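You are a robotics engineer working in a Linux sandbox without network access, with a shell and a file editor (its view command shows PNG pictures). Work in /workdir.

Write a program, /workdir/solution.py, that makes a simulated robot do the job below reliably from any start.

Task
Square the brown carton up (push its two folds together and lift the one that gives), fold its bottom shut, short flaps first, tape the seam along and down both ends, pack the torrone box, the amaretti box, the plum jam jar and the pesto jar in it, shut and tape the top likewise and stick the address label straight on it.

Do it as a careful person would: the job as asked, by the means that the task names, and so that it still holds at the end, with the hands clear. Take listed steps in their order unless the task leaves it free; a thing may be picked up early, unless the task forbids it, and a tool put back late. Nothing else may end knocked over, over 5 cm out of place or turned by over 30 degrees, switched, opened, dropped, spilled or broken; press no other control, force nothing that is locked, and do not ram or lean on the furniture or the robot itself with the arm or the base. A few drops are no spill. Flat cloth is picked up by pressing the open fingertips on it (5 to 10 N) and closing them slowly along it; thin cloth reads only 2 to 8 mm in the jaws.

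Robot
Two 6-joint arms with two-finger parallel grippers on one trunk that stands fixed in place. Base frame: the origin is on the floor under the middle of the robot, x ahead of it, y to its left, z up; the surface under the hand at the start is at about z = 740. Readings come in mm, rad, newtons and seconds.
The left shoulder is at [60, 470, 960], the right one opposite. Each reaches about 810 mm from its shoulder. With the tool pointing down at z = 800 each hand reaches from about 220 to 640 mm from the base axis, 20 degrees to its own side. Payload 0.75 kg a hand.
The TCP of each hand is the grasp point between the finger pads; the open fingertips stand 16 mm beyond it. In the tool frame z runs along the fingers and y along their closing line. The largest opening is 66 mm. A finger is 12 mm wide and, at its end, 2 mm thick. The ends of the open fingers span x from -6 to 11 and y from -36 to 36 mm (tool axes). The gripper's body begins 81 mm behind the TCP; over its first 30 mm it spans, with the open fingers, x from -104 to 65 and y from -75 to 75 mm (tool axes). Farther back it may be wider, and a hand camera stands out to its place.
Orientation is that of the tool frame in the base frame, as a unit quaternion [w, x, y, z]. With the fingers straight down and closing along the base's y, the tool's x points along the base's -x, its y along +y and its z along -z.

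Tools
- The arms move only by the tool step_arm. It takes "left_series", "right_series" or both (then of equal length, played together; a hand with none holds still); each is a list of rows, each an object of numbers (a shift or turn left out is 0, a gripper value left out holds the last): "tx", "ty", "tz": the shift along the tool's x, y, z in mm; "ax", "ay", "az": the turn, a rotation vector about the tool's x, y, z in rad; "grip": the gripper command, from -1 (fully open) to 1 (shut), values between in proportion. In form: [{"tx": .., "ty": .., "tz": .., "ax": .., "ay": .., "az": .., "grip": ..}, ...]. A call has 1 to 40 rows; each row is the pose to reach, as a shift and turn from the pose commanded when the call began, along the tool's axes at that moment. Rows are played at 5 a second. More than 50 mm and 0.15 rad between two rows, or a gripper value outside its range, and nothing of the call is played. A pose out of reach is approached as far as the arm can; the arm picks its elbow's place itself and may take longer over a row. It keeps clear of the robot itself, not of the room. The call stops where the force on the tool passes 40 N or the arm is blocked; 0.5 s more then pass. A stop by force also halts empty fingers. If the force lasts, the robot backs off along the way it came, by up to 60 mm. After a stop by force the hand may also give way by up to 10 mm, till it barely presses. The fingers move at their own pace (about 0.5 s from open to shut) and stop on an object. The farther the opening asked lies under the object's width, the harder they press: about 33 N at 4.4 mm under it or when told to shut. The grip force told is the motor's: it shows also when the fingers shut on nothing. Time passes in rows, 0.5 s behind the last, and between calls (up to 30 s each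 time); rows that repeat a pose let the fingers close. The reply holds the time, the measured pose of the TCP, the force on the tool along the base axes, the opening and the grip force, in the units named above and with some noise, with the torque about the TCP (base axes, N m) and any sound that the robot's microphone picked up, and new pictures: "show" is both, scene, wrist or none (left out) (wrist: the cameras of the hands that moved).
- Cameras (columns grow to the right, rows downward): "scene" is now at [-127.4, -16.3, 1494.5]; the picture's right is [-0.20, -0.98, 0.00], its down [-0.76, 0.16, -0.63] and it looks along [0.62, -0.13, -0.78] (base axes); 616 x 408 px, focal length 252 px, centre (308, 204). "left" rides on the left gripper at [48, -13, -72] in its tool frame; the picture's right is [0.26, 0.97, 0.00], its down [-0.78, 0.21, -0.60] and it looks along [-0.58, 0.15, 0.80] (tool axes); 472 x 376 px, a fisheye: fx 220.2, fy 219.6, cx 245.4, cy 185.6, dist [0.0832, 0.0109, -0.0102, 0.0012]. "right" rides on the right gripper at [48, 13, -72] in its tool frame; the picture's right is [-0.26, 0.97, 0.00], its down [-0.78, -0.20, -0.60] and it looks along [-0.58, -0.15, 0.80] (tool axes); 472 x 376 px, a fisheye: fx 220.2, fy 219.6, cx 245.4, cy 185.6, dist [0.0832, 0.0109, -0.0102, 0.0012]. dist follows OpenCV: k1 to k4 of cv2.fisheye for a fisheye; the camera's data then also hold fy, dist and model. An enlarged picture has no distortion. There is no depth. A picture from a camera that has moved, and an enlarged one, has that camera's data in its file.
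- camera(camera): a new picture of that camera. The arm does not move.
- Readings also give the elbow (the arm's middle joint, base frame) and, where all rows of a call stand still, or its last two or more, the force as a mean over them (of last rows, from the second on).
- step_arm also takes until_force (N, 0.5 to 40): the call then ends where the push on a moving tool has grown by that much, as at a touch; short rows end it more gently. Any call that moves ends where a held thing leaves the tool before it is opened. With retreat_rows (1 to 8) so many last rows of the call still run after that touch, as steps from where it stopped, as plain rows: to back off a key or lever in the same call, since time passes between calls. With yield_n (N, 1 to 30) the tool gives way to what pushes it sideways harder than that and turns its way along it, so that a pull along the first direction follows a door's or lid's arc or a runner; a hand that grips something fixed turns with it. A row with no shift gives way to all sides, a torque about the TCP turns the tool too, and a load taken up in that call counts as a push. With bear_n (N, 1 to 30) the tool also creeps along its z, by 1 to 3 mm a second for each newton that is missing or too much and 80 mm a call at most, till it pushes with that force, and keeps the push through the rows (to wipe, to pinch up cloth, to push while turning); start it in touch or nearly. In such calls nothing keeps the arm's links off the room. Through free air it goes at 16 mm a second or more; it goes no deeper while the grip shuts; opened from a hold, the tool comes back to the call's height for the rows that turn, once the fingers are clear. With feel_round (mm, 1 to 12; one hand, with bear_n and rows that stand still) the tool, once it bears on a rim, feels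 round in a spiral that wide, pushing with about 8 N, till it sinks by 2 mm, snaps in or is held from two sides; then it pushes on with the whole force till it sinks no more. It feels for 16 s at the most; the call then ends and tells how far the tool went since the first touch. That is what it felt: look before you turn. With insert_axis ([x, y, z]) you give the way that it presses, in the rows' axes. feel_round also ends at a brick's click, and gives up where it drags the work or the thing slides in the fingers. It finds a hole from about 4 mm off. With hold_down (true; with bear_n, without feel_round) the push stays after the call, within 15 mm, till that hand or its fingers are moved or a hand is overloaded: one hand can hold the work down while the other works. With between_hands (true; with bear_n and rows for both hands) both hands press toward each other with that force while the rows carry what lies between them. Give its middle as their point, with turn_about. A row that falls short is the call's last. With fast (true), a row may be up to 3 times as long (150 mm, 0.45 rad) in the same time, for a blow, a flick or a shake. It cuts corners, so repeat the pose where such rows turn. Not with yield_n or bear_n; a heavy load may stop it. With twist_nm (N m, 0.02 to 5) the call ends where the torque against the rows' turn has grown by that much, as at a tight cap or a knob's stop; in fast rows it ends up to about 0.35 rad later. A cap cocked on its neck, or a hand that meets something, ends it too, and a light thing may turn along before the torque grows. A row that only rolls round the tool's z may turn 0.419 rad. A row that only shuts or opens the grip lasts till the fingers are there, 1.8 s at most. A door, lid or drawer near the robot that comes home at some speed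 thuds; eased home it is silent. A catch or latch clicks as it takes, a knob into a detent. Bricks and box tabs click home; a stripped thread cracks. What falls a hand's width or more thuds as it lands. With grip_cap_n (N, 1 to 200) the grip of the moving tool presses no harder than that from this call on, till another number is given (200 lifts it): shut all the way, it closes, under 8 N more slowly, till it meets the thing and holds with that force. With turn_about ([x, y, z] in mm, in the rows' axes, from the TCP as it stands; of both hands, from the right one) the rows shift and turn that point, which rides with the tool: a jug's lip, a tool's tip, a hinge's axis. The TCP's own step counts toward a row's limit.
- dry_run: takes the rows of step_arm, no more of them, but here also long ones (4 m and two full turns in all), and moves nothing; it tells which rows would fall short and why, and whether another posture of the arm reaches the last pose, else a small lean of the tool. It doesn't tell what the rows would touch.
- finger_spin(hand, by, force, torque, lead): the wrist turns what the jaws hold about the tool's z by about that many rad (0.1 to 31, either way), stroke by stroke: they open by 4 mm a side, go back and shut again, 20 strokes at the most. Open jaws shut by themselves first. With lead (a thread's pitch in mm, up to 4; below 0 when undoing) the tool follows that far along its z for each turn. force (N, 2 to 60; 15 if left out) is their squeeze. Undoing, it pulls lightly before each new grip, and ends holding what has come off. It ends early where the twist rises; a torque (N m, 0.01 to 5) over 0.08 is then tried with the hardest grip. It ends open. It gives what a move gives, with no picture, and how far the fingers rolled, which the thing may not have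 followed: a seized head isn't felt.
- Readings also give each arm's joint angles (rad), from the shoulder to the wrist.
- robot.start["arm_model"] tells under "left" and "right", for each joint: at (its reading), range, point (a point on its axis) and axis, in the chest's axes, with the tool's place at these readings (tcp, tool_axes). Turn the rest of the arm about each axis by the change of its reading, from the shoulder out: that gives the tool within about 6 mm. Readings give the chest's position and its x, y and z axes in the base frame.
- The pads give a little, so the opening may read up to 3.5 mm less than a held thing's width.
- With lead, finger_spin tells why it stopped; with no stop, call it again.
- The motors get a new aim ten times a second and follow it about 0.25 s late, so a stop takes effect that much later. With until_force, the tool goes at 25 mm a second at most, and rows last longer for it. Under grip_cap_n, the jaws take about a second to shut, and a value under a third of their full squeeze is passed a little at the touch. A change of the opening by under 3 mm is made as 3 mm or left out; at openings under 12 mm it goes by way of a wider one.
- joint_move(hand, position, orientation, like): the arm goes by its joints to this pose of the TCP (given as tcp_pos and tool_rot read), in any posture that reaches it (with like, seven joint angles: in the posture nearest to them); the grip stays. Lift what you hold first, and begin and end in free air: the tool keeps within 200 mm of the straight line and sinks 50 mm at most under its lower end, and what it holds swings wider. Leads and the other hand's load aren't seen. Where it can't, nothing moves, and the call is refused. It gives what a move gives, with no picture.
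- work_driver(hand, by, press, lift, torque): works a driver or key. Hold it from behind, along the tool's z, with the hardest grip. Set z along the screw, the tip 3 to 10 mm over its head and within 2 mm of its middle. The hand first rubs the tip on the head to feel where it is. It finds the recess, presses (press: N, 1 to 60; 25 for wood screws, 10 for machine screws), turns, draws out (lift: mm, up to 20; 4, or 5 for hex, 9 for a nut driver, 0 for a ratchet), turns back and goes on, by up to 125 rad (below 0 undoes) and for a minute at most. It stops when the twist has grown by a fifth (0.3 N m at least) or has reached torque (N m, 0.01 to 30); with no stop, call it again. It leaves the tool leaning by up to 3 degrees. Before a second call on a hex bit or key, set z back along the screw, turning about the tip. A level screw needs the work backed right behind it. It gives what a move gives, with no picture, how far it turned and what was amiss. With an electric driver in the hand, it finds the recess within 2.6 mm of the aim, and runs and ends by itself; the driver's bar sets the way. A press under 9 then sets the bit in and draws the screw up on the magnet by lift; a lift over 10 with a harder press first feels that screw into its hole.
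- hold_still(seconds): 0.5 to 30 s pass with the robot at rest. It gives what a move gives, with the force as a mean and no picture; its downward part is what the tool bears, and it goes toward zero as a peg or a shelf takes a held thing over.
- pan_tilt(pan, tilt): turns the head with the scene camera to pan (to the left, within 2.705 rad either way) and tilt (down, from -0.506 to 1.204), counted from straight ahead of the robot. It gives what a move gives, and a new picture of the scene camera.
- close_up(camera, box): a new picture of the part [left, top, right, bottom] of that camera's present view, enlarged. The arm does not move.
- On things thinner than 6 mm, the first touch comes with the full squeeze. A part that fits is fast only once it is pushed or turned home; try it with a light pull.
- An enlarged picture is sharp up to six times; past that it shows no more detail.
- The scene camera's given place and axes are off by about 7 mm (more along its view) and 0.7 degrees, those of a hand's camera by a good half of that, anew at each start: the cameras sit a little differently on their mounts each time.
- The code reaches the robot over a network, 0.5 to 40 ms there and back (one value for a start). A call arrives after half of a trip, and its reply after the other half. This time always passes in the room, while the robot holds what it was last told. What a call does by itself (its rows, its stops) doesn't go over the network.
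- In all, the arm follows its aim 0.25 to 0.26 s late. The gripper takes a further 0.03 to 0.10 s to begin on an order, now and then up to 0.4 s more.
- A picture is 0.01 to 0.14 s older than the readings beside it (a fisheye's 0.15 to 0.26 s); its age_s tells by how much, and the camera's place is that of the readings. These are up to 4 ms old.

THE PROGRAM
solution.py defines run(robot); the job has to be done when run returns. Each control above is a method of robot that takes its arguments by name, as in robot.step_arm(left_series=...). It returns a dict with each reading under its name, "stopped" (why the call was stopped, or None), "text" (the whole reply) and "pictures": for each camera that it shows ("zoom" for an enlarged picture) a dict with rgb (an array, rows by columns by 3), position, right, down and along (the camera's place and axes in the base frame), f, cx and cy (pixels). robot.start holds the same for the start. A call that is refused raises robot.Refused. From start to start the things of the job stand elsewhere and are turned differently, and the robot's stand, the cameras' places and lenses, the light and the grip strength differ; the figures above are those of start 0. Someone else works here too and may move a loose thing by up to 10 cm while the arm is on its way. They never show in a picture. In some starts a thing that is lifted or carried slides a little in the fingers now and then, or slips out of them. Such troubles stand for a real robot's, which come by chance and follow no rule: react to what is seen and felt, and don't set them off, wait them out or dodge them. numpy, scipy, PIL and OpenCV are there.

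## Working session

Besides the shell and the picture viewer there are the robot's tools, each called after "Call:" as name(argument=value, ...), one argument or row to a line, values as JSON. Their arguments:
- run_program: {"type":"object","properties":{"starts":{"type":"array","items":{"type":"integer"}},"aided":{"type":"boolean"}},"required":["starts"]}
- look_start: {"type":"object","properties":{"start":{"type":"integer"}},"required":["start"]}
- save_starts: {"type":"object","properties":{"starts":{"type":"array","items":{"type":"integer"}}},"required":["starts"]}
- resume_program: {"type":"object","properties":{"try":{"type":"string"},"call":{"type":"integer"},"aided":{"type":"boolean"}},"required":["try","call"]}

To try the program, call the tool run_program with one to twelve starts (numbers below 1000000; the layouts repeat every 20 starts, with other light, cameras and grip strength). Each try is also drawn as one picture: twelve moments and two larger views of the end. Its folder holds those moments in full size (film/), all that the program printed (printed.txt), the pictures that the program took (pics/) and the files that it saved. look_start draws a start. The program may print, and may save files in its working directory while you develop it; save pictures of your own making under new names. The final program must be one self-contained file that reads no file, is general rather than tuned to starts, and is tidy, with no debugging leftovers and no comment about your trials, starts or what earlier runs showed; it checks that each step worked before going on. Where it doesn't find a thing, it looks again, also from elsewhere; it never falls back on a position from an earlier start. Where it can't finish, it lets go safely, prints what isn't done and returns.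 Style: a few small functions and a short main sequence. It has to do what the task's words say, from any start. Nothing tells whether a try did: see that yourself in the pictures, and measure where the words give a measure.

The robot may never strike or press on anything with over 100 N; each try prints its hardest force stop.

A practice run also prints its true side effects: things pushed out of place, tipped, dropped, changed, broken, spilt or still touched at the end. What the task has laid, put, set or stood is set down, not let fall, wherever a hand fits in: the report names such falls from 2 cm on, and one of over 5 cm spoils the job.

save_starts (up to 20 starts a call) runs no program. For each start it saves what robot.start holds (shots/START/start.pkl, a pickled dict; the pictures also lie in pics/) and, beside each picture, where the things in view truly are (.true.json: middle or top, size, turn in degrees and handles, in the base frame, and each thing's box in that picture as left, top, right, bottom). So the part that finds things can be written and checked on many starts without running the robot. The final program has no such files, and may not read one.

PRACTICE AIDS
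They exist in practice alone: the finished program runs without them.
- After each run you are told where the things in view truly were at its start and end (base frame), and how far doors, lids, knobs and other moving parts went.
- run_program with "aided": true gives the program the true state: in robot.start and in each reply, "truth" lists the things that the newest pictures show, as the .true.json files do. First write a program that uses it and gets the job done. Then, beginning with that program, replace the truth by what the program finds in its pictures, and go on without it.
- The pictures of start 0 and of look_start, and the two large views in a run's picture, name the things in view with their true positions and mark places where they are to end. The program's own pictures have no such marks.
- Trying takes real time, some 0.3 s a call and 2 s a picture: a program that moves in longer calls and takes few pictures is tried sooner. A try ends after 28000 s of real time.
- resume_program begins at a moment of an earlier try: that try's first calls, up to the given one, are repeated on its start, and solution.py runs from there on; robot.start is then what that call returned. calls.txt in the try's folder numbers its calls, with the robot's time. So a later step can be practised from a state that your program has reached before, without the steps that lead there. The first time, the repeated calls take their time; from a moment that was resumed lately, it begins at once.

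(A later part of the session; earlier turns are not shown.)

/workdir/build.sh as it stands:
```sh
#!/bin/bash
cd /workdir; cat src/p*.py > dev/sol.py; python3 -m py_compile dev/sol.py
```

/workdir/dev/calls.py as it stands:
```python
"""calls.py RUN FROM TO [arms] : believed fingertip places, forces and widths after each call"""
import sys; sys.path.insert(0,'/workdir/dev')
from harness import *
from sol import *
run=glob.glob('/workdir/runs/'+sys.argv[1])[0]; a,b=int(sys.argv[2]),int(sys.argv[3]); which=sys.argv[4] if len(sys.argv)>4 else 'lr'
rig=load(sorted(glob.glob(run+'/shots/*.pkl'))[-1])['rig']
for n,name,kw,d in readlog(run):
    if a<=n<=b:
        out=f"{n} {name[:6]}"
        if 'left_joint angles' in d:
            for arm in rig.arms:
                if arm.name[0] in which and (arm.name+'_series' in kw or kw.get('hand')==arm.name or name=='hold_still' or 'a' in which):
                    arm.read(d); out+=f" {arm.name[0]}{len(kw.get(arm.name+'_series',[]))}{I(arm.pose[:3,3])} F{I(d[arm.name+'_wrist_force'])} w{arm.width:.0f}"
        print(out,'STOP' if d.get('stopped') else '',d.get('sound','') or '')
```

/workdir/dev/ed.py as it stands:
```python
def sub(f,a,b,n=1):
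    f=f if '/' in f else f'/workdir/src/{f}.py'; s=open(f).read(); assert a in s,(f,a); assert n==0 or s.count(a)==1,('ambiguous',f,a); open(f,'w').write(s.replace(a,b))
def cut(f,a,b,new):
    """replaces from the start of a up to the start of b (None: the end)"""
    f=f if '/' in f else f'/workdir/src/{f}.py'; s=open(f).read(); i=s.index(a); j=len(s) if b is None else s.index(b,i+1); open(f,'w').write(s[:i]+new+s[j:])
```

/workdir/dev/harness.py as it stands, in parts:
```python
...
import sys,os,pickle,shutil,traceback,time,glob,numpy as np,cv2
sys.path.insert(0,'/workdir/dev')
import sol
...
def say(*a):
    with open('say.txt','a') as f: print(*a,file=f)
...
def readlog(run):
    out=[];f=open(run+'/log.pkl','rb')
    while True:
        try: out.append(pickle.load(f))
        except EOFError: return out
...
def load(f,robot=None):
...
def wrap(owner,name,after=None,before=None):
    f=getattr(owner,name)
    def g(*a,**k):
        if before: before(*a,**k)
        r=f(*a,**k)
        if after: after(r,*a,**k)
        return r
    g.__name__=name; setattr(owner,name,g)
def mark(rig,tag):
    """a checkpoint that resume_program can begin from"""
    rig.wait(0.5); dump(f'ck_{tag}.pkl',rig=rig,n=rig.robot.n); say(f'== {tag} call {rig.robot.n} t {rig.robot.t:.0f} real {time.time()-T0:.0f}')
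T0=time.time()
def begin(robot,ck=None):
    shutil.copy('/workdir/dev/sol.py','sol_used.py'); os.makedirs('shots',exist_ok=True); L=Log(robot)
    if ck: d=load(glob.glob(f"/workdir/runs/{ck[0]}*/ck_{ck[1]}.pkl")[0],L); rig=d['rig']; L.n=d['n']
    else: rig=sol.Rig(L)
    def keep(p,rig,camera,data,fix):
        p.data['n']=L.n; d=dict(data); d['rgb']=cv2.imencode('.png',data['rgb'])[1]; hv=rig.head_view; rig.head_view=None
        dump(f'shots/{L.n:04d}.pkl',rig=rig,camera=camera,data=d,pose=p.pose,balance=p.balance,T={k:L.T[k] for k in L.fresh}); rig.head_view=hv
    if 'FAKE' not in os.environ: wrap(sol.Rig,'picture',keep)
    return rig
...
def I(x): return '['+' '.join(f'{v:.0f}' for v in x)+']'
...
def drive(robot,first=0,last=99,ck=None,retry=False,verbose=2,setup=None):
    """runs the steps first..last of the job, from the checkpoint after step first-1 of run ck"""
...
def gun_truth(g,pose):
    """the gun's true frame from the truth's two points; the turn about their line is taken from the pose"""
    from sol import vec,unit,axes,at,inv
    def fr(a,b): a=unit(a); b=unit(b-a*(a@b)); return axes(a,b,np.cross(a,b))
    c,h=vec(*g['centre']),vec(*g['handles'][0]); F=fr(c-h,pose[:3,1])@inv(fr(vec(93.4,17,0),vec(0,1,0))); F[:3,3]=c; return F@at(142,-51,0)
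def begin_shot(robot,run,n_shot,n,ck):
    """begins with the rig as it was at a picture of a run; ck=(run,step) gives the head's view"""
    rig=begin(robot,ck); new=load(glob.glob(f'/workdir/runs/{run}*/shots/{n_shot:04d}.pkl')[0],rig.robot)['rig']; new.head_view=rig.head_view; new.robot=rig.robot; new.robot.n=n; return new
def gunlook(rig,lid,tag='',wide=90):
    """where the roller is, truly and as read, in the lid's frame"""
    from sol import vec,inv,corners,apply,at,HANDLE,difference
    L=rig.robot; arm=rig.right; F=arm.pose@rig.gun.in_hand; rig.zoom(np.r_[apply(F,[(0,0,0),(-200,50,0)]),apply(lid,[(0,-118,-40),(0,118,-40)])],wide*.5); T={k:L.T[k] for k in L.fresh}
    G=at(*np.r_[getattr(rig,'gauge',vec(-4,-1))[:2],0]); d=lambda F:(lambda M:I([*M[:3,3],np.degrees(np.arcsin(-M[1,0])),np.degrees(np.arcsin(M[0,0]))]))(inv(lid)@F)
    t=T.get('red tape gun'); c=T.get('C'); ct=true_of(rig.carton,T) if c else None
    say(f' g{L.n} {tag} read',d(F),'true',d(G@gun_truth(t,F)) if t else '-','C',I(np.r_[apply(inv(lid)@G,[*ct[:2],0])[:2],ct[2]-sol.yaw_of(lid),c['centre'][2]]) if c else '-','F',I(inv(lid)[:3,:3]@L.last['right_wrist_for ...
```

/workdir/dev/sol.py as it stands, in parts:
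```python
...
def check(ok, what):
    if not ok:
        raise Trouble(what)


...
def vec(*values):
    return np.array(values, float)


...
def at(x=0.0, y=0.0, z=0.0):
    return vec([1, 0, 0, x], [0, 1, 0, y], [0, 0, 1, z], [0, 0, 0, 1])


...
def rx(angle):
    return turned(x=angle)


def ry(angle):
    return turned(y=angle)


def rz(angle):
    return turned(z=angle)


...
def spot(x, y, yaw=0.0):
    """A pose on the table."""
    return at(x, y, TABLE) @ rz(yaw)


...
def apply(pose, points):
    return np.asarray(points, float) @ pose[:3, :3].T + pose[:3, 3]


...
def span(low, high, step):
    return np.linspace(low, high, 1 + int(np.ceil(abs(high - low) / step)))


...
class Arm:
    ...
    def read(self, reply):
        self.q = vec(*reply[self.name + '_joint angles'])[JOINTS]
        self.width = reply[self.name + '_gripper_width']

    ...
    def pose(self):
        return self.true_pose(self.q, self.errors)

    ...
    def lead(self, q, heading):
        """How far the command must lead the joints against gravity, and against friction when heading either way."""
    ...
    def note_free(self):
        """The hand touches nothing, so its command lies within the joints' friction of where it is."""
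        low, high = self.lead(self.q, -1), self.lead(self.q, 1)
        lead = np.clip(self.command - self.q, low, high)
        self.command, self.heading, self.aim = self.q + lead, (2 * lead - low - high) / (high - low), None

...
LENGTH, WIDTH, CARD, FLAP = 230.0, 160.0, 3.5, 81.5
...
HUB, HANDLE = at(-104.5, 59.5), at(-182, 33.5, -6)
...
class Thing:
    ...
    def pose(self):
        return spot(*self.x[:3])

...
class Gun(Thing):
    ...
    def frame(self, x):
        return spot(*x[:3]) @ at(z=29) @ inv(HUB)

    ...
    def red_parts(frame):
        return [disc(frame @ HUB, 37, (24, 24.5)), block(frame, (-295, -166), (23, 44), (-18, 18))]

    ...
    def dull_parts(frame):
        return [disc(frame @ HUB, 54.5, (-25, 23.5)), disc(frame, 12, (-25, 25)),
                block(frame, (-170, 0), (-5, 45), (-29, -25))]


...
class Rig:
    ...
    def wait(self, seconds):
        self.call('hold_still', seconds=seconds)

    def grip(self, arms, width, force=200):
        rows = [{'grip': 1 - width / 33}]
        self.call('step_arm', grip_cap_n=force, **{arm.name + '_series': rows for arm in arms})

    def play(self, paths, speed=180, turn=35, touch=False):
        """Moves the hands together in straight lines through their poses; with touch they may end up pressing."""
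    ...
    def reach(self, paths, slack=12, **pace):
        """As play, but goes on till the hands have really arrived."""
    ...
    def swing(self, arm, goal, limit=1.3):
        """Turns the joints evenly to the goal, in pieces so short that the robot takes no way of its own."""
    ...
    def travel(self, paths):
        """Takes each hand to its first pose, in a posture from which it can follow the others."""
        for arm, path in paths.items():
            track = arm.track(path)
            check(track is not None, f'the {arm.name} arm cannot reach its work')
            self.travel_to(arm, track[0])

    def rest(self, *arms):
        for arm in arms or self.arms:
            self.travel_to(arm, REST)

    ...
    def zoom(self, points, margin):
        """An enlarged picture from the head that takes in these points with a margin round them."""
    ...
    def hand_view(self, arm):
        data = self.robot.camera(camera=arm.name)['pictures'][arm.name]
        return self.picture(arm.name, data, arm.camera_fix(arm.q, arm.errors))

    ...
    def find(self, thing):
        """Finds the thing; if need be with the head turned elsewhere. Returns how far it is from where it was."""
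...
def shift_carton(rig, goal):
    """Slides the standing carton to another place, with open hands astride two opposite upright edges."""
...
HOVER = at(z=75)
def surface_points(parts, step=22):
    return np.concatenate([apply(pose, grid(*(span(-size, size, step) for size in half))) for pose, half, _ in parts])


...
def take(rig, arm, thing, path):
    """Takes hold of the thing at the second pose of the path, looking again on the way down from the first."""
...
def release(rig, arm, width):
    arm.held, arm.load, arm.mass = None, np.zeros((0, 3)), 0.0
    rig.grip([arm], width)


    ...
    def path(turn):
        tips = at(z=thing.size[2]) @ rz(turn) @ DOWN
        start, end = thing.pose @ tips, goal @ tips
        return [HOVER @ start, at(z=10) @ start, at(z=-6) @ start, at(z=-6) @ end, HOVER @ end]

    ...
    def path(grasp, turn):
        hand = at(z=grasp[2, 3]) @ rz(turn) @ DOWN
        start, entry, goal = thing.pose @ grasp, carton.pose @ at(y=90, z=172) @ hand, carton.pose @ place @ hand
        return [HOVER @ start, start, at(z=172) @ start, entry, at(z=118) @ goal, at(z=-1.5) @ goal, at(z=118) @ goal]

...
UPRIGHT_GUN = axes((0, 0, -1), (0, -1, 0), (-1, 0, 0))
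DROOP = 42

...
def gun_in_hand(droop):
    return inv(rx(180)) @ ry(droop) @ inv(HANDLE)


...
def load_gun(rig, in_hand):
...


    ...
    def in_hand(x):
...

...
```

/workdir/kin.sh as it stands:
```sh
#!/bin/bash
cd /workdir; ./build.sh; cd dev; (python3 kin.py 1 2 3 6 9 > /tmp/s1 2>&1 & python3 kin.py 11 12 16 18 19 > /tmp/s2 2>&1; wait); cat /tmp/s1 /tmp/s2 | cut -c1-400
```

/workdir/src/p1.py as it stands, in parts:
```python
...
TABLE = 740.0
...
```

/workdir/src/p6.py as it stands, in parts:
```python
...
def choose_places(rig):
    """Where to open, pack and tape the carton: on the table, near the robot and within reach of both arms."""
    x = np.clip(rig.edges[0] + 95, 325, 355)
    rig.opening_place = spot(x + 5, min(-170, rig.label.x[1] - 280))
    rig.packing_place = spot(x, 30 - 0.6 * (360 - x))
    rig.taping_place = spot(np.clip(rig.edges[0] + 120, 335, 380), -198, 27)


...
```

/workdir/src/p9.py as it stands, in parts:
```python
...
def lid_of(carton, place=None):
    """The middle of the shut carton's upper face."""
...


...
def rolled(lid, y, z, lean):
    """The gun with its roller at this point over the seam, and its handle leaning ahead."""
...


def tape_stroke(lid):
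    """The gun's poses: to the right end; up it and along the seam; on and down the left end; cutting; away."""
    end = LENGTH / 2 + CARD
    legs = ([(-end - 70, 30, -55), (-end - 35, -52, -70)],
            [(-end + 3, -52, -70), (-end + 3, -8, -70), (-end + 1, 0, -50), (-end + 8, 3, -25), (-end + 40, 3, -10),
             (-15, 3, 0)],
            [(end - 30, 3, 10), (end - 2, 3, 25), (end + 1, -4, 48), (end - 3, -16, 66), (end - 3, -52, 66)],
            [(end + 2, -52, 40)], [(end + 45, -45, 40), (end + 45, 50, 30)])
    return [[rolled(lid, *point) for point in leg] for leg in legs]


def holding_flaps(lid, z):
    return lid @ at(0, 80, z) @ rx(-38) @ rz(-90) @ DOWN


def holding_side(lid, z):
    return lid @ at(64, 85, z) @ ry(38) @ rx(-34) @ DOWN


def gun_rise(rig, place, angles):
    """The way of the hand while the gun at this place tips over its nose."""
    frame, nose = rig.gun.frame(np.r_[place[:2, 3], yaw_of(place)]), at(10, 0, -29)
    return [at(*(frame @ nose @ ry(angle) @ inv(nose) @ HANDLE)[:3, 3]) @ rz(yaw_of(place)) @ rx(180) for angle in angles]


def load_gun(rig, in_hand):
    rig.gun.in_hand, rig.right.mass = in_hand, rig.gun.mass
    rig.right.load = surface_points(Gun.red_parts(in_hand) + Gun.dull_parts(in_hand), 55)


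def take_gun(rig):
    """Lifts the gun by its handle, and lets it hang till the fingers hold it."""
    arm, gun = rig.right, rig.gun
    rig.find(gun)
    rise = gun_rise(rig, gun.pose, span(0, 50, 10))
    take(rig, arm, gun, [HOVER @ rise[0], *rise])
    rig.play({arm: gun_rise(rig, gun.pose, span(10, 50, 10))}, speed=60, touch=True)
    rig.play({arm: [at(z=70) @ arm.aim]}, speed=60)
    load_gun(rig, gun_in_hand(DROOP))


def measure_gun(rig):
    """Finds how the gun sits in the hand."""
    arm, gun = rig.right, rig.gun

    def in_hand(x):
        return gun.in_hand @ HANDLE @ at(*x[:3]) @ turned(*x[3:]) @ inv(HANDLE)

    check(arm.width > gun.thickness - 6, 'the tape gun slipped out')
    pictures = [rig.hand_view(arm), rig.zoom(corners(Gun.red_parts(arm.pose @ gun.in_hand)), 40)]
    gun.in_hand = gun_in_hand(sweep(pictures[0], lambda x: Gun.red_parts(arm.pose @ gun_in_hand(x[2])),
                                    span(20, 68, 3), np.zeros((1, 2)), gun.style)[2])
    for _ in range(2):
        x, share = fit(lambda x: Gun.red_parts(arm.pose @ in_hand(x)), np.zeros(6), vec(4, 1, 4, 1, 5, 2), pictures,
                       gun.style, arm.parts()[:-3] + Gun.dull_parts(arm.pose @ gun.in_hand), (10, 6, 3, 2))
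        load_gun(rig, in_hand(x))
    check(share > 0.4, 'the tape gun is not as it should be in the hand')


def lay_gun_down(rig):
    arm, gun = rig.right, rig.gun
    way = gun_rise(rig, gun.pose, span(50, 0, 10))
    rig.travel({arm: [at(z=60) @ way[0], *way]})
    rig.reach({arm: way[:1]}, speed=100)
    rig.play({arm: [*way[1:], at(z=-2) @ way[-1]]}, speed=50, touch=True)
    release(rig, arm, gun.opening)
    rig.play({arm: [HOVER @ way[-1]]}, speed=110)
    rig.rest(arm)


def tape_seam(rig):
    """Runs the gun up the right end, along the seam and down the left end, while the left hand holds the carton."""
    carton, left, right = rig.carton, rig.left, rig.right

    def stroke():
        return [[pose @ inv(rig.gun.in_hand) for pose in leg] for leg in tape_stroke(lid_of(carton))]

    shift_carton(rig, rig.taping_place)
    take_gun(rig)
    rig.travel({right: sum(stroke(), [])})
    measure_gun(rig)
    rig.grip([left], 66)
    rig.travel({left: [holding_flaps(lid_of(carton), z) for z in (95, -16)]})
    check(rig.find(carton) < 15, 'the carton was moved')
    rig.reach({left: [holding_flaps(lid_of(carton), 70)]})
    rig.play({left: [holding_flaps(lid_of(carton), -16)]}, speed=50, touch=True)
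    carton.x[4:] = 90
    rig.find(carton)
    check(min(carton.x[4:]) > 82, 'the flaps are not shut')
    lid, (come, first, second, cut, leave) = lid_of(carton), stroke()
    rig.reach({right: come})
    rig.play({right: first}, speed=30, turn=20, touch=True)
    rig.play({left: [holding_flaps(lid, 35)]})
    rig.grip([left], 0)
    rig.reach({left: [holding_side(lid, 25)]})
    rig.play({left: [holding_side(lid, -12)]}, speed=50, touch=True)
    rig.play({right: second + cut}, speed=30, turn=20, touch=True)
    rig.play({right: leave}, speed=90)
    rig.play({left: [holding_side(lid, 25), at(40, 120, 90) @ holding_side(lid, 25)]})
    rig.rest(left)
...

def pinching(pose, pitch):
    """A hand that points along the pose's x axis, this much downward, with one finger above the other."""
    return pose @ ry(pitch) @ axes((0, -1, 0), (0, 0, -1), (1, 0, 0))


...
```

```bash
cd /workdir; cat dev/ed.py; cat > /tmp/e1.py <<'EOF'
import sys; sys.path.insert(0,'/workdir/dev')
from ed import *
import re
s=open('/workdir/src/p9.py').read()
def between(s,a,b,new):
    i=s.index(a); j=s.index(b,i); return s[:i]+new+s[j:]
s=between(s,'def tape_stroke','def holding_flaps','''def tape_stroke(lid):
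    """The gun's poses, leg by leg. The roller hops over the carton's edges, on which it would catch."""
    end = LENGTH / 2 + CARD
    legs = {'come': [(-end - 70, 30, -55), (-end - 35, -52, -70)],
            'up': [(-end + 3, -52, -70), (-end + 3, -4, -70)],
            'onto': [(-end - 16, -2, -68), (-end - 12, 22, -45), (-end + 11, 26, -3)],
            'half': [(-end + 11, 3, -3), (-15, 3, 0)],
            'along': [(end - 11, 3, 5)],
            'over': [(end - 6, 24, 25), (end + 18, 20, 50), (end + 22, -6, 66)],
            'down': [(end - 3, -6, 66), (end - 3, -52, 66)],
            'cut': [(end + 2, -52, 40)],
            'leave': [(end + 45, -45, 40), (end + 45, 50, 30)]}
    return {name: [rolled(lid, *point) for point in leg] for name, leg in legs.items()}


''')
s=between(s,'def gun_rise','def load_gun','''def gun_rise(rig, angles, grip=HANDLE):
    """The way of the hand that holds the gun by this point while it tips over its nose."""
    gun, nose = rig.gun, at(10, 0, -29)
    return [at(*(gun.frame(gun.x) @ nose @ ry(angle) @ inv(nose) @ grip)[:3, 3]) @ rz(gun.x[2]) @ rx(180)
            for angle in angles]


''')
s=s.replace('gun_rise(rig, gun.pose, span(0, 50, 10))','gun_rise(rig, span(0, 50, 10))').replace('gun_rise(rig, gun.pose, span(10, 50, 10))','gun_rise(rig, span(10, 50, 10))')
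s=between(s,'def lay_gun_down','def pinching','''def lay_gun_down(rig):
    arm, gun = rig.right, rig.gun
    rig.travel({arm: [at(z=70) @ pose for pose in gun_rise(rig, (60, 30, 0))]})
    measure_gun(rig, arm_only=True)
    droop = -np.degrees(np.arcsin((arm.pose @ gun.in_hand)[2, 0]))
    way = gun_rise(rig, span(droop, 0, 10), inv(gun.in_hand))
    rig.reach({arm: [at(z=8) @ way[0]]}, speed=100)
    rig.play({arm: [*way, at(z=-2) @ way[-1]]}, speed=50, touch=True)
    release(rig, arm, gun.opening)
    rig.play({arm: [HOVER @ way[-1]]}, speed=110)
    rig.rest(arm)


def tape_seam(rig):
    """Runs the gun up the right end, along the seam and down the left end, while the left hand holds the carton."""
    carton, left, right = rig.carton, rig.left, rig.right

    def stroke(*legs):
        poses = tape_stroke(lid_of(carton))
        return {right: [pose @ inv(rig.gun.in_hand) for leg in legs or poses for pose in poses[leg]]}

    def roll(*legs):
        rig.play(stroke(*legs), speed=30, turn=20, touch=True)

    shift_carton(rig, rig.taping_place)
    take_gun(rig)
    rig.travel(stroke())
    measure_gun(rig)
    rig.grip([left], 66)
    rig.travel({left: [holding_flaps(lid_of(carton), z) for z in (95, -16)]})
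    check(rig.find(carton) < 15, 'the carton was moved')
    rig.reach({left: [holding_flaps(lid_of(carton), 70)]})
    rig.play({left: [holding_flaps(lid_of(carton), -16)]}, speed=50, touch=True)
    carton.x[4:] = 90
    rig.find(carton)
    check(min(carton.x[4:]) > 82, 'the flaps are not shut')
    lid = lid_of(carton)
    rig.reach(stroke('come'))
    roll('up', 'onto')
    measure_gun(rig)
    roll('half')
    rig.play({left: [holding_flaps(lid, 35)]})
    rig.grip([left], 0)
    rig.reach({left: [holding_side(lid, 25)]})
    rig.play({left: [holding_side(lid, -18)]}, speed=50, touch=True)
    roll('along', 'over')
    measure_gun(rig)
    roll('down', 'cut')
    rig.play(stroke('leave'), speed=90)
    rig.play({left: [holding_side(lid, 25), at(40, 120, 90) @ holding_side(lid, 25)]})
    rig.rest(left)
    lay_gun_down(rig)


''')
s=s.replace('def measure_gun(rig):','def measure_gun(rig, arm_only=False):').replace("measure_gun(rig, arm_only=True)","measure_gun(rig)").replace('def measure_gun(rig, arm_only=False):','def measure_gun(rig):')
open('/workdir/src/p9.py','w').write(s)
s=open('/workdir/src/p6.py').read().replace("-198, 27)","-204, 34)"); open('/workdir/src/p6.py','w').write(s)
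s=open('/workdir/dev/harness.py').read()
s=s.replace('''    if ck: d=load(glob.glob(f"/workdir/runs/{ck[0]}*/ck_{ck[1]}.pkl")[0],L); rig=d['rig']; L.n=d['n']''','''    if ck:
        q=sol.vec(*robot.start['right_joint angles'],*robot.start['left_joint angles']).reshape(2,7)[:,sol.JOINTS]
        c=[load(f,L) for r in ck[0].split() for f in glob.glob(f"/workdir/runs/{r}*/ck_{ck[1]}.pkl")]
        d=min(c,key=lambda d:sol.norm(q-[d['rig'].right.q,d['rig'].left.q])+abs(d.get('t',robot.start['time'])-robot.start['time'])*1e-3); rig=d['rig']; L.n=d['n']
        if hasattr(rig,'taping_place'): rig.taping_place=sol.spot(rig.taping_place[0,3],*TAPING)''').replace("T0=time.time()","T0=time.time(); TAPING=(-204,34)").replace("rig=rig,n=rig.robot.n)","rig=rig,n=rig.robot.n,t=rig.robot.t)")
open('/workdir/dev/harness.py','w').write(s)
EOF
python3 /tmp/e1.py; ./kin.sh; cat says.sh
```

```text
def sub(f,a,b,n=1):
    f=f if '/' in f else f'/workdir/src/{f}.py'; s=open(f).read(); assert a in s,(f,a); assert n==0 or s.count(a)==1,('ambiguous',f,a); open(f,'w').write(s.replace(a,b))
def cut(f,a,b,new):
    """replaces from the start of a up to the start of b (None: the end)"""
    f=f if '/' in f else f'/workdir/src/{f}.py'; s=open(f).read(); i=s.index(a); j=len(s) if b is None else s.index(b,i+1); open(f,'w').write(s[:i]+new+s[j:])
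1 sim 382s 158 calls cpu 6s FAIL 7 tape the bottom: the right arm cannot reach its work @tape_seam:1640 lay_gun_down:1591 travel:870 lenient:45
2 sim 929s 392 calls cpu 16s [9 l:trunk=5@1297] [16 l:bend=8@1297]
3 sim 918s 386 calls cpu 16s [9 l:trunk=5@1297] [16 l:bend=8@1297]
6 sim 919s 387 calls cpu 18s [9 l:trunk=5@1297] [16 l:bend=8@1297]
9 sim 916s 385 calls cpu 15s [9 l:trunk=5@1297] [16 l:bend=8@1297]
11 sim 928s 391 calls cpu 17s [9 l:trunk=5@1297] [16 l:bend=8@1297] [18 l:trunk=0@1658]
12 sim 908s 382 calls cpu 15s [16 l:bend=8@1297]
16 sim 911s 384 calls cpu 15s [9 l:trunk=5@1297] [16 l:bend=8@1297]
18 sim 914s 383 calls cpu 17s 
19 sim 925s 389 calls cpu 14s [9 l:trunk=5@1297] [16 l:bend=8@1297]
#!/bin/bash
# says.sh [run number] : logs of the newest (or given) run
cd /workdir/runs; N=${1:-$(ls | sort | tail -1 | cut -c1-3)}; for d in ${N}_*; do echo "# $d"; cut -c1-${2:-230} $d/say.txt; done
```

```bash
cd /workdir; python3 - <<'EOF'
import sys; sys.path.insert(0,'/workdir/dev')
from ed import *
sub('p9',"[at(z=70) @ pose for pose in gun_rise(rig, (60, 30, 0))]","[at(z=60) @ gun_rise(rig, [50])[0], *gun_rise(rig, (50, 25, 0))]")
EOF
./build.sh; cd dev; python3 kin.py 1; cd ..; cat > solution.py <<'EOF'
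import sys; sys.path.insert(0,'/workdir/dev')
from harness import *
def setup(rig):
    def after(r,rig): gunlook(rig,sol.lid_of(rig.carton),'measured')
    wrap(sol,'measure_gun',after)
    wrap(sol,'lay_gun_down',before=lambda rig:mark(rig,'taped'))
def run(robot): drive(robot,7,9,ck='070_start6 060_start19',verbose=2,setup=setup)
EOF
```

```text
1 sim 866s 350 calls cpu 15s [18 l:bend=8@1685]
```

Call:
resume_program(
  try="070_start6",
  call=315,
  aided=true,
)

```text
start 6: the program ran to its end; ended at 443 s after 35 calls; force stops 0; side effects: none; picture: runs/077_start6/film.png
truly, at the start (base frame, mm): brown carton middle [372.0, -134.0, 742.0], turned -99.0 degrees; torrone box middle [318.0, 86.0, 755.0], turned -98.0 degrees; brown carton inside top [323.0, -126.0, 823.0], turned -99.0 degrees; amaretti box middle [368.0, 254.0, 758.0], turned 61.0 degrees; plum jam jar middle [399.0, 83.0, 770.0], turned -1.0 degrees; pesto jar middle [232.0, 165.0, 770.0], turned -177.0 degrees; address label middle [506.0, 173.0, 815.0], turned -90.0 degrees; brown carton left wall middle [377.0, -99.0, 748.0], turned to 2.0 degrees (shut 90.0, open 0.0); brown carton left bottom flap middle [286.0, -85.0, 748.0], turned to 0.0 degrees (shut 90.0, open 0.0); brown carton front bottom flap middle [277.0, -119.0, 742.0], turned to 0.0 degrees (shut 90.0, open 0.0); brown carton left top flap middle [469.0, -113.0, 748.0], turned to 0.0 degrees (shut 90.0, open 0.0); label feeder middle [532.0, 173.0, 777.0], turned -90.0 degrees; brown carton front top flap middle [467.0, -148.0, 742.0], turned to 0.0 degrees (shut 90.0, open 0.0); brown carton back wall middle [348.0, -292.0, 751.0], turned to 178.0 degrees (shut 90.0, open 0.0); brown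 carton back bottom flap middle [253.0, -277.0, 751.0], turned to 0.0 degrees (shut 90.0, open 0.0); brown carton back top flap middle [443.0, -306.0, 751.0], turned to 0.0 degrees (shut 90.0, open 0.0)
truly, at the end (base frame, mm): brown carton middle [272.0, -248.0, 876.0], turned -57.0 degrees; torrone box middle [587.0, 442.0, 755.0], turned -180.0 degrees; brown carton inside top [340.0, -203.0, 926.0], turned -57.0 degrees; amaretti box middle [427.0, 442.0, 758.0], turned 3.0 degrees; plum jam jar middle [585.0, 352.0, 770.0], turned -1.0 degrees; pesto jar middle [302.0, 443.0, 770.0], turned -172.0 degrees; address label middle [506.0, 173.0, 815.0], turned -90.0 degrees; brown carton left wall middle [278.0, -108.0, 876.0], turned to 87.6 degrees (shut 90.0, open 0.0); brown carton left bottom flap middle [299.0, -143.0, 925.0], turned to 94.8 degrees (shut 90.0, open 0.0); brown carton back wall middle [412.0, -164.0, 876.0], turned to 92.4 degrees (shut 90.0, open 0.0); brown carton back bottom flap middle [385.0, -181.0, 956.0], turned to 53.3 degrees (shut 90.0, open 0.0); brown carton left top flap middle [278.0, -108.0, 784.0], turned to -0.0 degrees (shut 90.0, open 0.0); brown carton back top flap middle [412.0, -164.0, 780.0], turned to 0.0 degrees (shut 90.0, open 0.0); brown carton front bottom flap middle [299.0, -230.0, 956.0], turned to 53.3 degrees (shut 90.0, open 0.0); brown carton right bottom flap middle [385.0, -269.0, 925.0], turned to 94.2 degrees (shut 90.0, open 0.0); brown carton front top flap middle [272.0, -248.0, 780.0], turned to -0.4 degrees (shut 90.0, open 0.0)
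truly, parts that move: brown carton left wall turns from 90 (shut) to 0 (open) degrees: 2 at the start, 2 to 87.6 on the way, 87.6 at the end; brown carton left bottom flap turns from 90 (shut) to 0 (open) degrees: 0 at the start, 0 to 94.8 on the way, 94.8 at the end; brown carton front bottom flap turns from 90 (shut) to 0 (open) degrees: 0 at the start, 0 to 53.4 on the way, 53.3 at the end; brown carton left top flap turns from 90 (shut) to 0 (open) degrees: 0 at the start, 0 to 0 on the way, -0 at the end; brown carton front top flap turns from 90 (shut) to 0 (open) degrees: 0 at the start, -0.4 to 0.2 on the way, -0.4 at the end; brown carton back wall turns from 90 (shut) to 0 (open) degrees: 178 at the start, 92.4 to 178 on the way, 92.4 at the end; brown carton back bottom flap turns from 90 (shut) to 0 (open) degrees: 0 at the start, 0 to 53.4 on the way, 53.3 at the end; brown carton back top flap turns from 90 (shut) to 0 (open) degrees: 0 at the start, 0 to 0 on the way, 0 at the end
```

```bash
cd /workdir; ./says.sh
```

```text
# 077_start6
   316 head carton 0.65 [340 17 -4 88 52 98 50 96] err[-5 -2 -0] kB53 k92 fB53 lB95 l88 rB94 r88
   324 head carton 0.63 [340 17 -4 88 51 99 50 96] err[-5 -2 -0] kB53 k92 fB53 lB95 l88 rB94 r88
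   331 head carton 0.63 [336 -205 33 87 53 99 52 95] err[-4 -1 0] kB53 k92 fB53 lB95 l88 rB94 r88
   332 head tape gu 0.66 [493 -536 15]  
   337 hand tape gu 0.91 [493 -536 14] err[-6 4 -1] 
   341 hand tape gu 0.91 [495 -539 16] err[-4 1 1] 
  !! stopped 349 stopped (right hand): the held thing left the tool; the commanded pose
FAIL 7 Trouble('a move was stopped (stopped (right hand): the held thing left the tool; the comma call 349 @tape_seam:1615 travel:871 travel_to:864 swing:860 check:25
```

```bash
cd /workdir; python3 dev/calls.py 077 340 350 r; python3 - <<'EOF'
import sys; sys.path.insert(0,'/workdir/dev')
from harness import *
for n,name,kw,d in readlog('runs/077_start6'):
    if 343<=n<=350 and 'right_joint angles' in d: print(n,name,d['time'],np.round(d['right_joint angles'],2).tolist(),d['right_gripper_width'],d['right_finger_force'])
for n,name,kw,d in readlog(glob.glob('runs/074*')[0]):
    if name=='joint_move' and kw['hand']=='right': print(n,name,d['time'],np.round(d['right_joint angles'],2).tolist(),d['right_gripper_width'],d['right_finger_force'],d['stopped'])
EOF
tail -12 runs/077_start6/calls.txt | cut -c1-150
```

```text
343 step_arm 431.6 [-0.3, 0.44, 0.0, 1.99, -0.03, 0.65, 2.66] 44.4 0.1
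344 step_arm 432.3 [-0.3, 0.44, 0.0, 1.99, -0.04, 0.66, 2.67] 44.4 0.1
345 step_arm 433.8 [-0.3, 0.44, 0.0, 1.99, -0.04, 0.66, 2.68] 21.8 23.8
346 step_arm 437.3 [-0.19, 0.39, 0.0, 1.52, -0.04, 1.19, 2.78] 21.8 24.3
347 step_arm 439.1 [-0.19, 0.34, 0.0, 1.37, -0.04, 1.4, 2.78] 21.8 23.6
348 joint_move 440.8 [-0.55, 0.2, 0.0, 1.37, -0.04, 1.4, 2.77] 21.8 23.4
349 joint_move 442.7 [-0.53, 0.19, 0.0, 1.54, 0.43, 1.28, 1.39] 11.6 0.2
321 joint_move 406.4 [0.96, -0.05, 0.0, 1.88, 1.14, 0.36, -0.28] 65.5 0.0 None
322 joint_move 408.1 [1.38, -0.29, 0.0, 2.37, 1.69, -0.52, -1.14] 65.5 0.1 None
323 joint_move 409.2 [1.39, 0.0, 0.0, 2.37, 1.69, -0.52, -1.14] 65.5 0.1 None
334 joint_move 422.9 [-0.51, -0.36, 0.0, 2.6, -2.1, -1.01, 1.06] 44.4 0.0 None
335 joint_move 424.8 [-0.41, -0.05, 0.0, 2.28, -1.11, -0.07, 1.93] 44.4 0.0 None
336 joint_move 426.7 [-0.3, 0.26, 0.0, 1.95, -0.03, 0.88, 2.7] 44.4 0.2 None
344 joint_move 437.6 [-0.19, 0.04, 0.0, 1.37, -0.04, 1.4, 2.76] 21.8 23.8 None
345 joint_move 439.7 [-0.38, 0.13, 0.0, 1.6, 0.59, 1.38, 0.96] 21.8 23.5 None
346 joint_move 441.7 [-0.56, 0.2, 0.0, 1.8, 1.22, 1.37, -0.84] 21.8 23.7 None
374 joint_move 505.4 [1.07, 0.43, 0.0, 0.64, -0.62, 1.7, 1.33] 21.8 22.7 None
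375 joint_move 506.7 [0.61, 0.23, 0.0, 0.8, -0.33, 1.52, 2.04] 21.8 22.5 None
376 joint_move 508.0 [0.15, 0.04, 0.0, 0.95, -0.03, 1.37, 2.76] 21.8 23.1 None
377 joint_move 509.2 [-0.2, 0.34, 0.0, 1.39, -0.04, 1.36, 2.77] 22.0 0.0 None
339 428.8 s step_arm
340 429.6 s step_arm
341 429.6 s camera
342 430.8 s step_arm
343 431.6 s step_arm
344 432.3 s step_arm
345 433.8 s step_arm
346 437.3 s step_arm
347 439.1 s step_arm
348 440.8 s joint_move
349 442.7 s joint_move
350 442.7 s cameraTraceback (most recent call last):
  File "/workdir/dev/calls.py", line 5, in <module>
    run=glob.glob('/workdir/runs/'+sys.argv[1])[0]; a,b=int(sys.argv[2]),int(sys.argv[3]); which=sys.argv[4] if len(sys.argv)>4 else 'lr'
        ~~~~~~~~~~~~~~~~~~~~~~~~~~~~~~~~~~~~~~~^^^
IndexError: list index out of range
```

View /workdir/runs/077_start6/film.png

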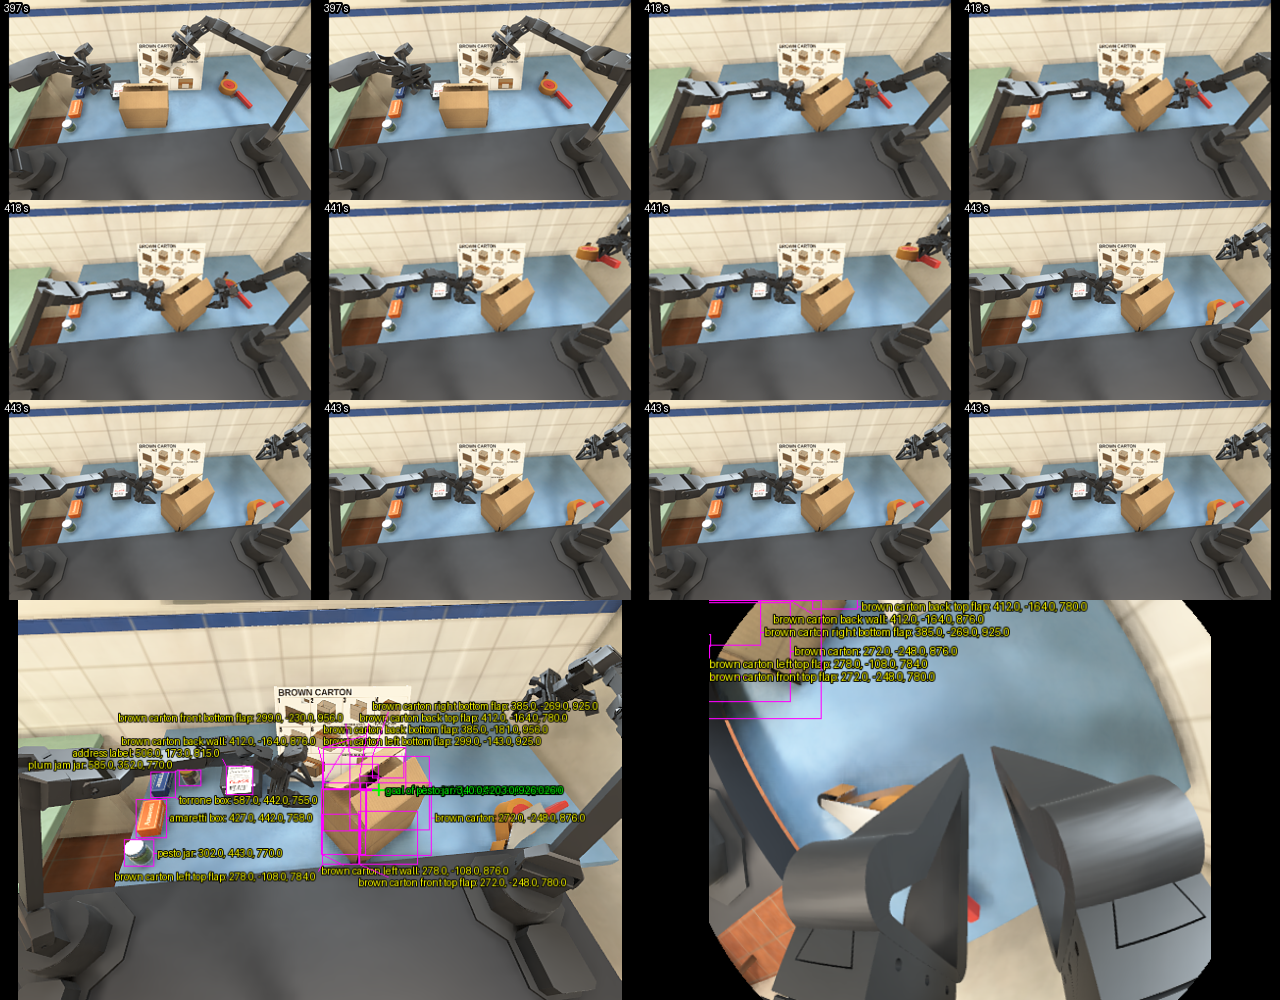

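```bash
cd /workdir; python3 - <<'EOF'
import sys; sys.path.insert(0,'/workdir/dev')
from harness import *
for n,name,kw,d in readlog(glob.glob('runs/074*')[0]):
    if 372<=n<=384 and 'right_joint angles' in d: print(n,name,d['time'],np.round(d['right_joint angles'],2).tolist(),d['right_gripper_width'],d['right_finger_force'],d['right_wrist_force'],d['stopped'],[ (k,d[k]) for k in d if 'sound' in k])
    if n==377: print(d['text'][:400])
rig=load('runs/070_start6/ck_6.pkl')['rig']; print(rig.right.range.round(2).tolist())
EOF
ls runs/077_start6/shots
cat > solution.py <<'EOF'
import sys; sys.path.insert(0,'/workdir/dev')
from harness import *
from sol import *
def how(rig,tag):
    L=rig.robot; arm=rig.right; F=arm.pose@rig.gun.in_hand; rig.zoom(apply(F,[(0,0,0),(-290,50,0)]),60); t=L.T.get('red tape gun') if 'red tape gun' in L.fresh else None
    if t:
        G=at(-4,-1)@gun_truth(t,F); M=inv(arm.pose)@G; p=apply(inv(M),(0,0,0))
        say(f'{L.n} t{L.t:.1f} {tag} tip in gun',I(p),'droop',I([np.degrees(np.arctan2(M[2,0],M[0,0])),np.degrees(np.arcsin(M[1,0]))]),'X',np.round(G[:3,0],2).tolist(),f'w{arm.width}',L.last['right_finger_force'])
    else: say(L.n,tag,'unseen',arm.width)
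def run(robot):
    rig=begin_shot(robot,'077',341,347,('070','6')); arm=rig.right; arm.read(robot.start); arm.command=arm.q+arm.lead(arm.q,0); arm.note_free(); arm.held=rig.gun; load_gun(rig,gun_in_hand(42))
    rig.wait(.5); how(rig,'lifted')
    for k in range(3): rig.wait(3); how(rig,'wait')
    rig.hand_view(arm); mark(rig,'a')
    rig.swing(arm,vec(-0.55,0.2,1.37,-0.04,1.4,2.77)); how(rig,'swing 1')
    rig.swing(arm,vec(-0.53,0.19,1.54,0.43,1.28,1.39)); how(rig,'swing 2'); rig.hand_view(arm)
    rig.swing(arm,vec(-0.53,0.19,1.7,0.9,1.2,0)); how(rig,'swing 3'); rig.hand_view(arm)
EOF
```

```text
372 step_arm 501.7 [1.54, 0.61, 0.0, 0.51, -0.92, 1.85, 0.61] 22.0 22.8 [-1.3, -12.4, -9.4] None []
373 joint_move 503.4 [1.54, 0.61, 0.0, 0.51, -0.92, 1.85, 0.61] 22.0 22.6 [-0.6, -10.1, -9.4] None []
374 joint_move 505.4 [1.07, 0.43, 0.0, 0.64, -0.62, 1.7, 1.33] 21.8 22.7 [7.3, 14.7, 4.9] None []
375 joint_move 506.7 [0.61, 0.23, 0.0, 0.8, -0.33, 1.52, 2.04] 21.8 22.5 [10.7, 6.7, 4.6] None []
376 joint_move 508.0 [0.15, 0.04, 0.0, 0.95, -0.03, 1.37, 2.76] 21.8 23.1 [9.7, 1.8, 4.9] None []
377 joint_move 509.2 [-0.2, 0.34, 0.0, 1.39, -0.04, 1.36, 2.77] 22.0 0.0 [2.1, -0.8, 2.4] None []
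time: 509.2
left_tcp_pos: [395.5, 471.0, 1041.5]
left_tool_rot: [0.02, 0.0, 1.0, 0.002]
left_wrist_force: [5.5, 0.1, 1.5]
left_wrist_torque: [-0.06, -0.01, 0.02]
left_gripper_width: 0.0
left_finger_force: 18.3
left_joint angles: [-0.002, -0.101, 0.0, 1.751, -0.002, 1.454, -0.002]
left_elbow: [89.0, 469.8, 1265.0]
right_tcp_pos: [511.2, -568.6, 977.4]
right_tool_rot: [0.024, 0.995, 0.09, 0.02]
righ
378 step_arm 510.4 [-0.2, 0.34, 0.0, 1.4, -0.03, 1.35, 2.77] 0.0 17.4 [3.0, 0.1, 0.5] stopped in row 1 (right hand): the held thing left the tool; the commanded pose is now the measured one []
[[-3.05, 3.05], [-1.82, 1.22], [0.03, 3.11], [-3.05, 3.05], [-1.83, 2.2], [-3.05, 3.05]]
0316.pkl
0324.pkl
0331.pkl
0332.pkl
0337.pkl
0341.pkl
0350.pkl
```

Call:
resume_program(
  try="077_start6",
  call=347,
  aided=true,
)

```text
start 6: the program ran to its end; ended at 457 s after 18 calls; force stops 0; side effects: gift gun is still touched; picture: runs/078_start6/film.png
truly, at the start (base frame, mm): brown carton middle [372.0, -134.0, 742.0], turned -99.0 degrees; torrone box middle [318.0, 86.0, 755.0], turned -98.0 degrees; brown carton inside top [323.0, -126.0, 823.0], turned -99.0 degrees; amaretti box middle [368.0, 254.0, 758.0], turned 61.0 degrees; plum jam jar middle [399.0, 83.0, 770.0], turned -1.0 degrees; pesto jar middle [232.0, 165.0, 770.0], turned -177.0 degrees; address label middle [506.0, 173.0, 815.0], turned -90.0 degrees; brown carton left wall middle [377.0, -99.0, 748.0], turned to 2.0 degrees (shut 90.0, open 0.0); brown carton left bottom flap middle [286.0, -85.0, 748.0], turned to 0.0 degrees (shut 90.0, open 0.0); brown carton front bottom flap middle [277.0, -119.0, 742.0], turned to 0.0 degrees (shut 90.0, open 0.0); brown carton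 left top flap middle [469.0, -113.0, 748.0], turned to 0.0 degrees (shut 90.0, open 0.0); label feeder middle [532.0, 173.0, 777.0], turned -90.0 degrees; brown carton front top flap middle [467.0, -148.0, 742.0], turned to 0.0 degrees (shut 90.0, open 0.0); brown carton back wall middle [348.0, -292.0, 751.0], turned to 178.0 degrees (shut 90.0, open 0.0); brown carton back bottom flap middle [253.0, -277.0, 751.0], turned to 0.0 degrees (shut 90.0, open 0.0); brown carton back top flap middle [443.0, -306.0, 751.0], turned to 0.0 degrees (shut 90.0, open 0.0)
truly, at the end (base frame, mm): brown carton middle [272.0, -248.0, 876.0], turned -57.0 degrees; torrone box middle [587.0, 442.0, 755.0], turned -180.0 degrees; brown carton inside top [340.0, -203.0, 926.0], turned -57.0 degrees; amaretti box middle [427.0, 442.0, 758.0], turned 3.0 degrees; plum jam jar middle [585.0, 352.0, 770.0], turned -1.0 degrees; pesto jar middle [302.0, 443.0, 770.0], turned -172.0 degrees; address label middle [506.0, 173.0, 815.0], turned -90.0 degrees; red tape gun middle [499.0, -523.0, 978.0], turned 100.0 degrees; brown carton left wall middle [278.0, -108.0, 876.0], turned to 87.6 degrees (shut 90.0, open 0.0); brown carton left bottom flap middle [299.0, -143.0, 925.0], turned to 94.8 degrees (shut 90.0, open 0.0); brown carton back wall middle [412.0, -164.0, 876.0], turned to 92.4 degrees (shut 90.0, open 0.0); brown carton back bottom flap middle [385.0, -181.0, 956.0], turned to 53.3 degrees (shut 90.0, open 0.0); brown carton left top flap middle [278.0, -108.0, 784.0], turned to -0.0 degrees (shut 90.0, open 0.0); brown carton back top flap middle [412.0, -164.0, 780.0], turned to 0.0 degrees (shut 90.0, open 0.0); brown carton front bottom flap middle [299.0, -230.0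, 956.0], turned to 53.3 degrees (shut 90.0, open 0.0); brown carton right bottom flap middle [385.0, -269.0, 925.0], turned to 94.2 degrees (shut 90.0, open 0.0)
truly, parts that move: brown carton left wall turns from 90 (shut) to 0 (open) degrees: 2 at the start, 2 to 87.6 on the way, 87.6 at the end; brown carton left bottom flap turns from 90 (shut) to 0 (open) degrees: 0 at the start, 0 to 94.8 on the way, 94.8 at the end; brown carton front bottom flap turns from 90 (shut) to 0 (open) degrees: 0 at the start, 0 to 53.4 on the way, 53.3 at the end; brown carton left top flap turns from 90 (shut) to 0 (open) degrees: 0 at the start, 0 to 0 on the way, -0 at the end; brown carton front top flap turns from 90 (shut) to 0 (open) degrees: 0 at the start, -0.4 to 0.2 on the way, -0.4 at the end; brown carton back wall turns from 90 (shut) to 0 (open) degrees: 178 at the start, 92.4 to 178 on the way, 92.4 at the end; brown carton back bottom flap turns from 90 (shut) to 0 (open) degrees: 0 at the start, 0 to 53.4 on the way, 53.3 at the end; brown carton back top flap turns from 90 (shut) to 0 (open) degrees: 0 at the start, 0 to 0 on the way, 0 at the end
```

```bash
cd /workdir; ./says.sh
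```

```text
# 078_start6
349 t440.1 lifted tip in gun [-180 35 -5] droop [23 -0] X [0.88, 0.24, -0.41] w21.8 24.0
351 t443.7 wait tip in gun [-180 35 -4] droop [23 -0] X [0.88, 0.24, -0.41] w21.8 24.3
353 t447.3 wait tip in gun [-179 35 -4] droop [23 -0] X [0.88, 0.24, -0.4] w21.8 24.2
355 t450.9 wait tip in gun [-180 35 -6] droop [23 -0] X [0.88, 0.24, -0.4] w21.8 24.7
== a call 357 t 452 real 52
359 t453.1 swing 1 tip in gun [-179 34 -4] droop [24 -0] X [0.94, -0.11, -0.33] w21.8 24.3
361 t454.9 swing 2 tip in gun [-177 34 -3] droop [46 -0] X [0.41, 0.84, -0.36] w21.8 23.8
364 t456.8 swing 3 tip in gun [-179 33 -4] droop [46 -0] X [-0.16, 0.89, -0.43] w21.8 23.6
```

```bash
cd /workdir; cat > /tmp/e2.py <<'EOF'
import sys; sys.path.insert(0,'/workdir/dev')
from ed import *
sub('p9',"DROOP = 42","DROOP, HANG = 44, 68")
sub('p9',"            'leave': [(end + 45, -45, 40), (end + 45, 50, 30)]}","            'leave': [(end + 45, -45, 40), (end + 45, 50, 30)],\n            'back': [(end - 30, 60, 10), (-end - 70, 60, -20)]}")
cut('p9','def gun_rise','def measure_gun','''def gun_rise(gun, first, last):
    """The way of the hand while the gun tips over its nose: upright till the gun droops enough, then tipping too."""
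    nose, grip = at(10, 0, -29), inv(gun.in_hand)
    point, droop = at(*grip[:3, 3]), np.degrees(np.arcsin(gun.in_hand[2, 0]))
    return [gun.frame(gun.x) @ nose @ ry(angle) @ inv(nose) @ point @ ry(max(0, droop - angle)) @ inv(point) @ grip
            for angle in span(first, last, 8)]


def gun_swing(gun, yaw):
    """The way of the hand that turns the hanging gun round, from its yaw on the table to that at the carton."""
    grip = inv(gun.in_hand)
    return [at(z=25) @ gun_rise(gun, HANG, HANG)[0]] + [
        at(400, -560, TABLE + 225) @ rz(gun.x[2] + share * (yaw + 180 - gun.x[2])) @ ry(HANG + 12 * share)
        @ at(*-grip[:3, 3]) @ grip for share in span(0.2, 1, 0.2)]


def load_gun(rig, in_hand):
    rig.gun.in_hand, rig.right.mass = in_hand, rig.gun.mass
    rig.right.load = surface_points(Gun.red_parts(in_hand) + Gun.dull_parts(in_hand), 55)


def take_gun(rig, onward):
    """Tips the gun up in a loose grip, then grips hard and lifts it hanging, so that its weight cannot turn it."""
    arm, gun = rig.right, rig.gun
    rig.find(gun)
    gun.in_hand = gun_in_hand(DROOP)
    rise = gun_rise(gun, 0, HANG)
    take(rig, arm, gun, [HOVER @ rise[0], *rise, *gun_swing(gun, rig.carton.x[2]), *onward()[arm]])
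    rig.grip([arm], 0, 9)
    rig.play({arm: gun_rise(gun, 8, DROOP)}, speed=60, touch=True)
    rig.grip([arm], 0)
    rig.play({arm: gun_rise(gun, DROOP, HANG)}, speed=60, turn=20, touch=True)
    load_gun(rig, gun.in_hand)
    rig.play({arm: gun_swing(gun, rig.carton.x[2]) + onward()[arm][:1]}, speed=110, turn=30)


''')
cut('p9','def lay_gun_down','def tape_seam','''def lay_gun_down(rig):
    arm, gun = rig.right, rig.gun
    rig.play({arm: gun_swing(gun, rig.carton.x[2])[::-1]}, speed=110, turn=30)
    rig.play({arm: gun_rise(gun, HANG, 0) + [at(z=-2) @ gun_rise(gun, 0, 0)[0]]}, speed=50, turn=20, touch=True)
    release(rig, arm, gun.opening)
    rig.play({arm: [HOVER @ arm.aim]}, speed=110)
    rig.rest(arm)


''')
sub('p9',"""    take_gun(rig)
    rig.travel(stroke())
""","""    take_gun(rig, stroke)
""")
sub('p9',"""    rig.rest(left)
    lay_gun_down(rig)""","""    rig.rest(left)
    rig.play(stroke('back'), speed=110)
    measure_gun(rig)
    lay_gun_down(rig)""")
EOF
python3 /tmp/e2.py; grep -n "def span" -A4 src/p1.py; ./kin.sh
```

```text
127:def span(low, high, step):
128-    return np.linspace(low, high, 1 + int(np.ceil(abs(high - low) / step)))
129-
130-
131-def gaps(points, parts):
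1 sim 291s 127 calls cpu 3s FAIL 7 tape the bottom: the right arm cannot reach its work @tape_seam:1624 take_gun:1576 take:1373 travel:870 lenient:45
2 sim 336s 156 calls cpu 5s FAIL 7 tape the bottom: the right arm cannot reach its work @tape_seam:1624 take_gun:1576 take:1373 travel:870 lenient:45
3 sim 328s 151 calls cpu 4s FAIL 7 tape the bottom: the right arm cannot reach its work @tape_seam:1624 take_gun:1576 take:1373 travel:870 lenient:45
6 sim 322s 150 calls cpu 4s FAIL 7 tape the bottom: the right arm cannot reach its work @tape_seam:1624 take_gun:1576 take:1373 travel:870 lenient:45
9 sim 326s 151 calls cpu 4s FAIL 7 tape the bottom: the right arm cannot reach its work @tape_seam:1624 take_gun:1576 take:1373 travel:870 lenient:45
11 sim 328s 152 calls cpu 4s FAIL 7 tape the bottom: the right arm cannot reach its work @tape_seam:1624 take_gun:1576 take:1373 travel:870 lenient:45
12 sim 320s 149 calls cpu 4s FAIL 7 tape the bottom: the right arm cannot reach its work @tape_seam:1624 take_gun:1576 take:1373 travel:870 lenient:45
16 sim 946s 384 calls cpu 12s [9 l:trunk=5@1297] [16 l:bend=8@1297]
18 sim 325s 150 calls cpu 5s FAIL 7 tape the bottom: the right arm cannot reach its work @tape_seam:1624 take_gun:1576 take:1373 travel:870 lenient:45
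19 sim 960s 389 calls cpu 12s [9 l:trunk=5@1297] [16 l:bend=8@1297]
```

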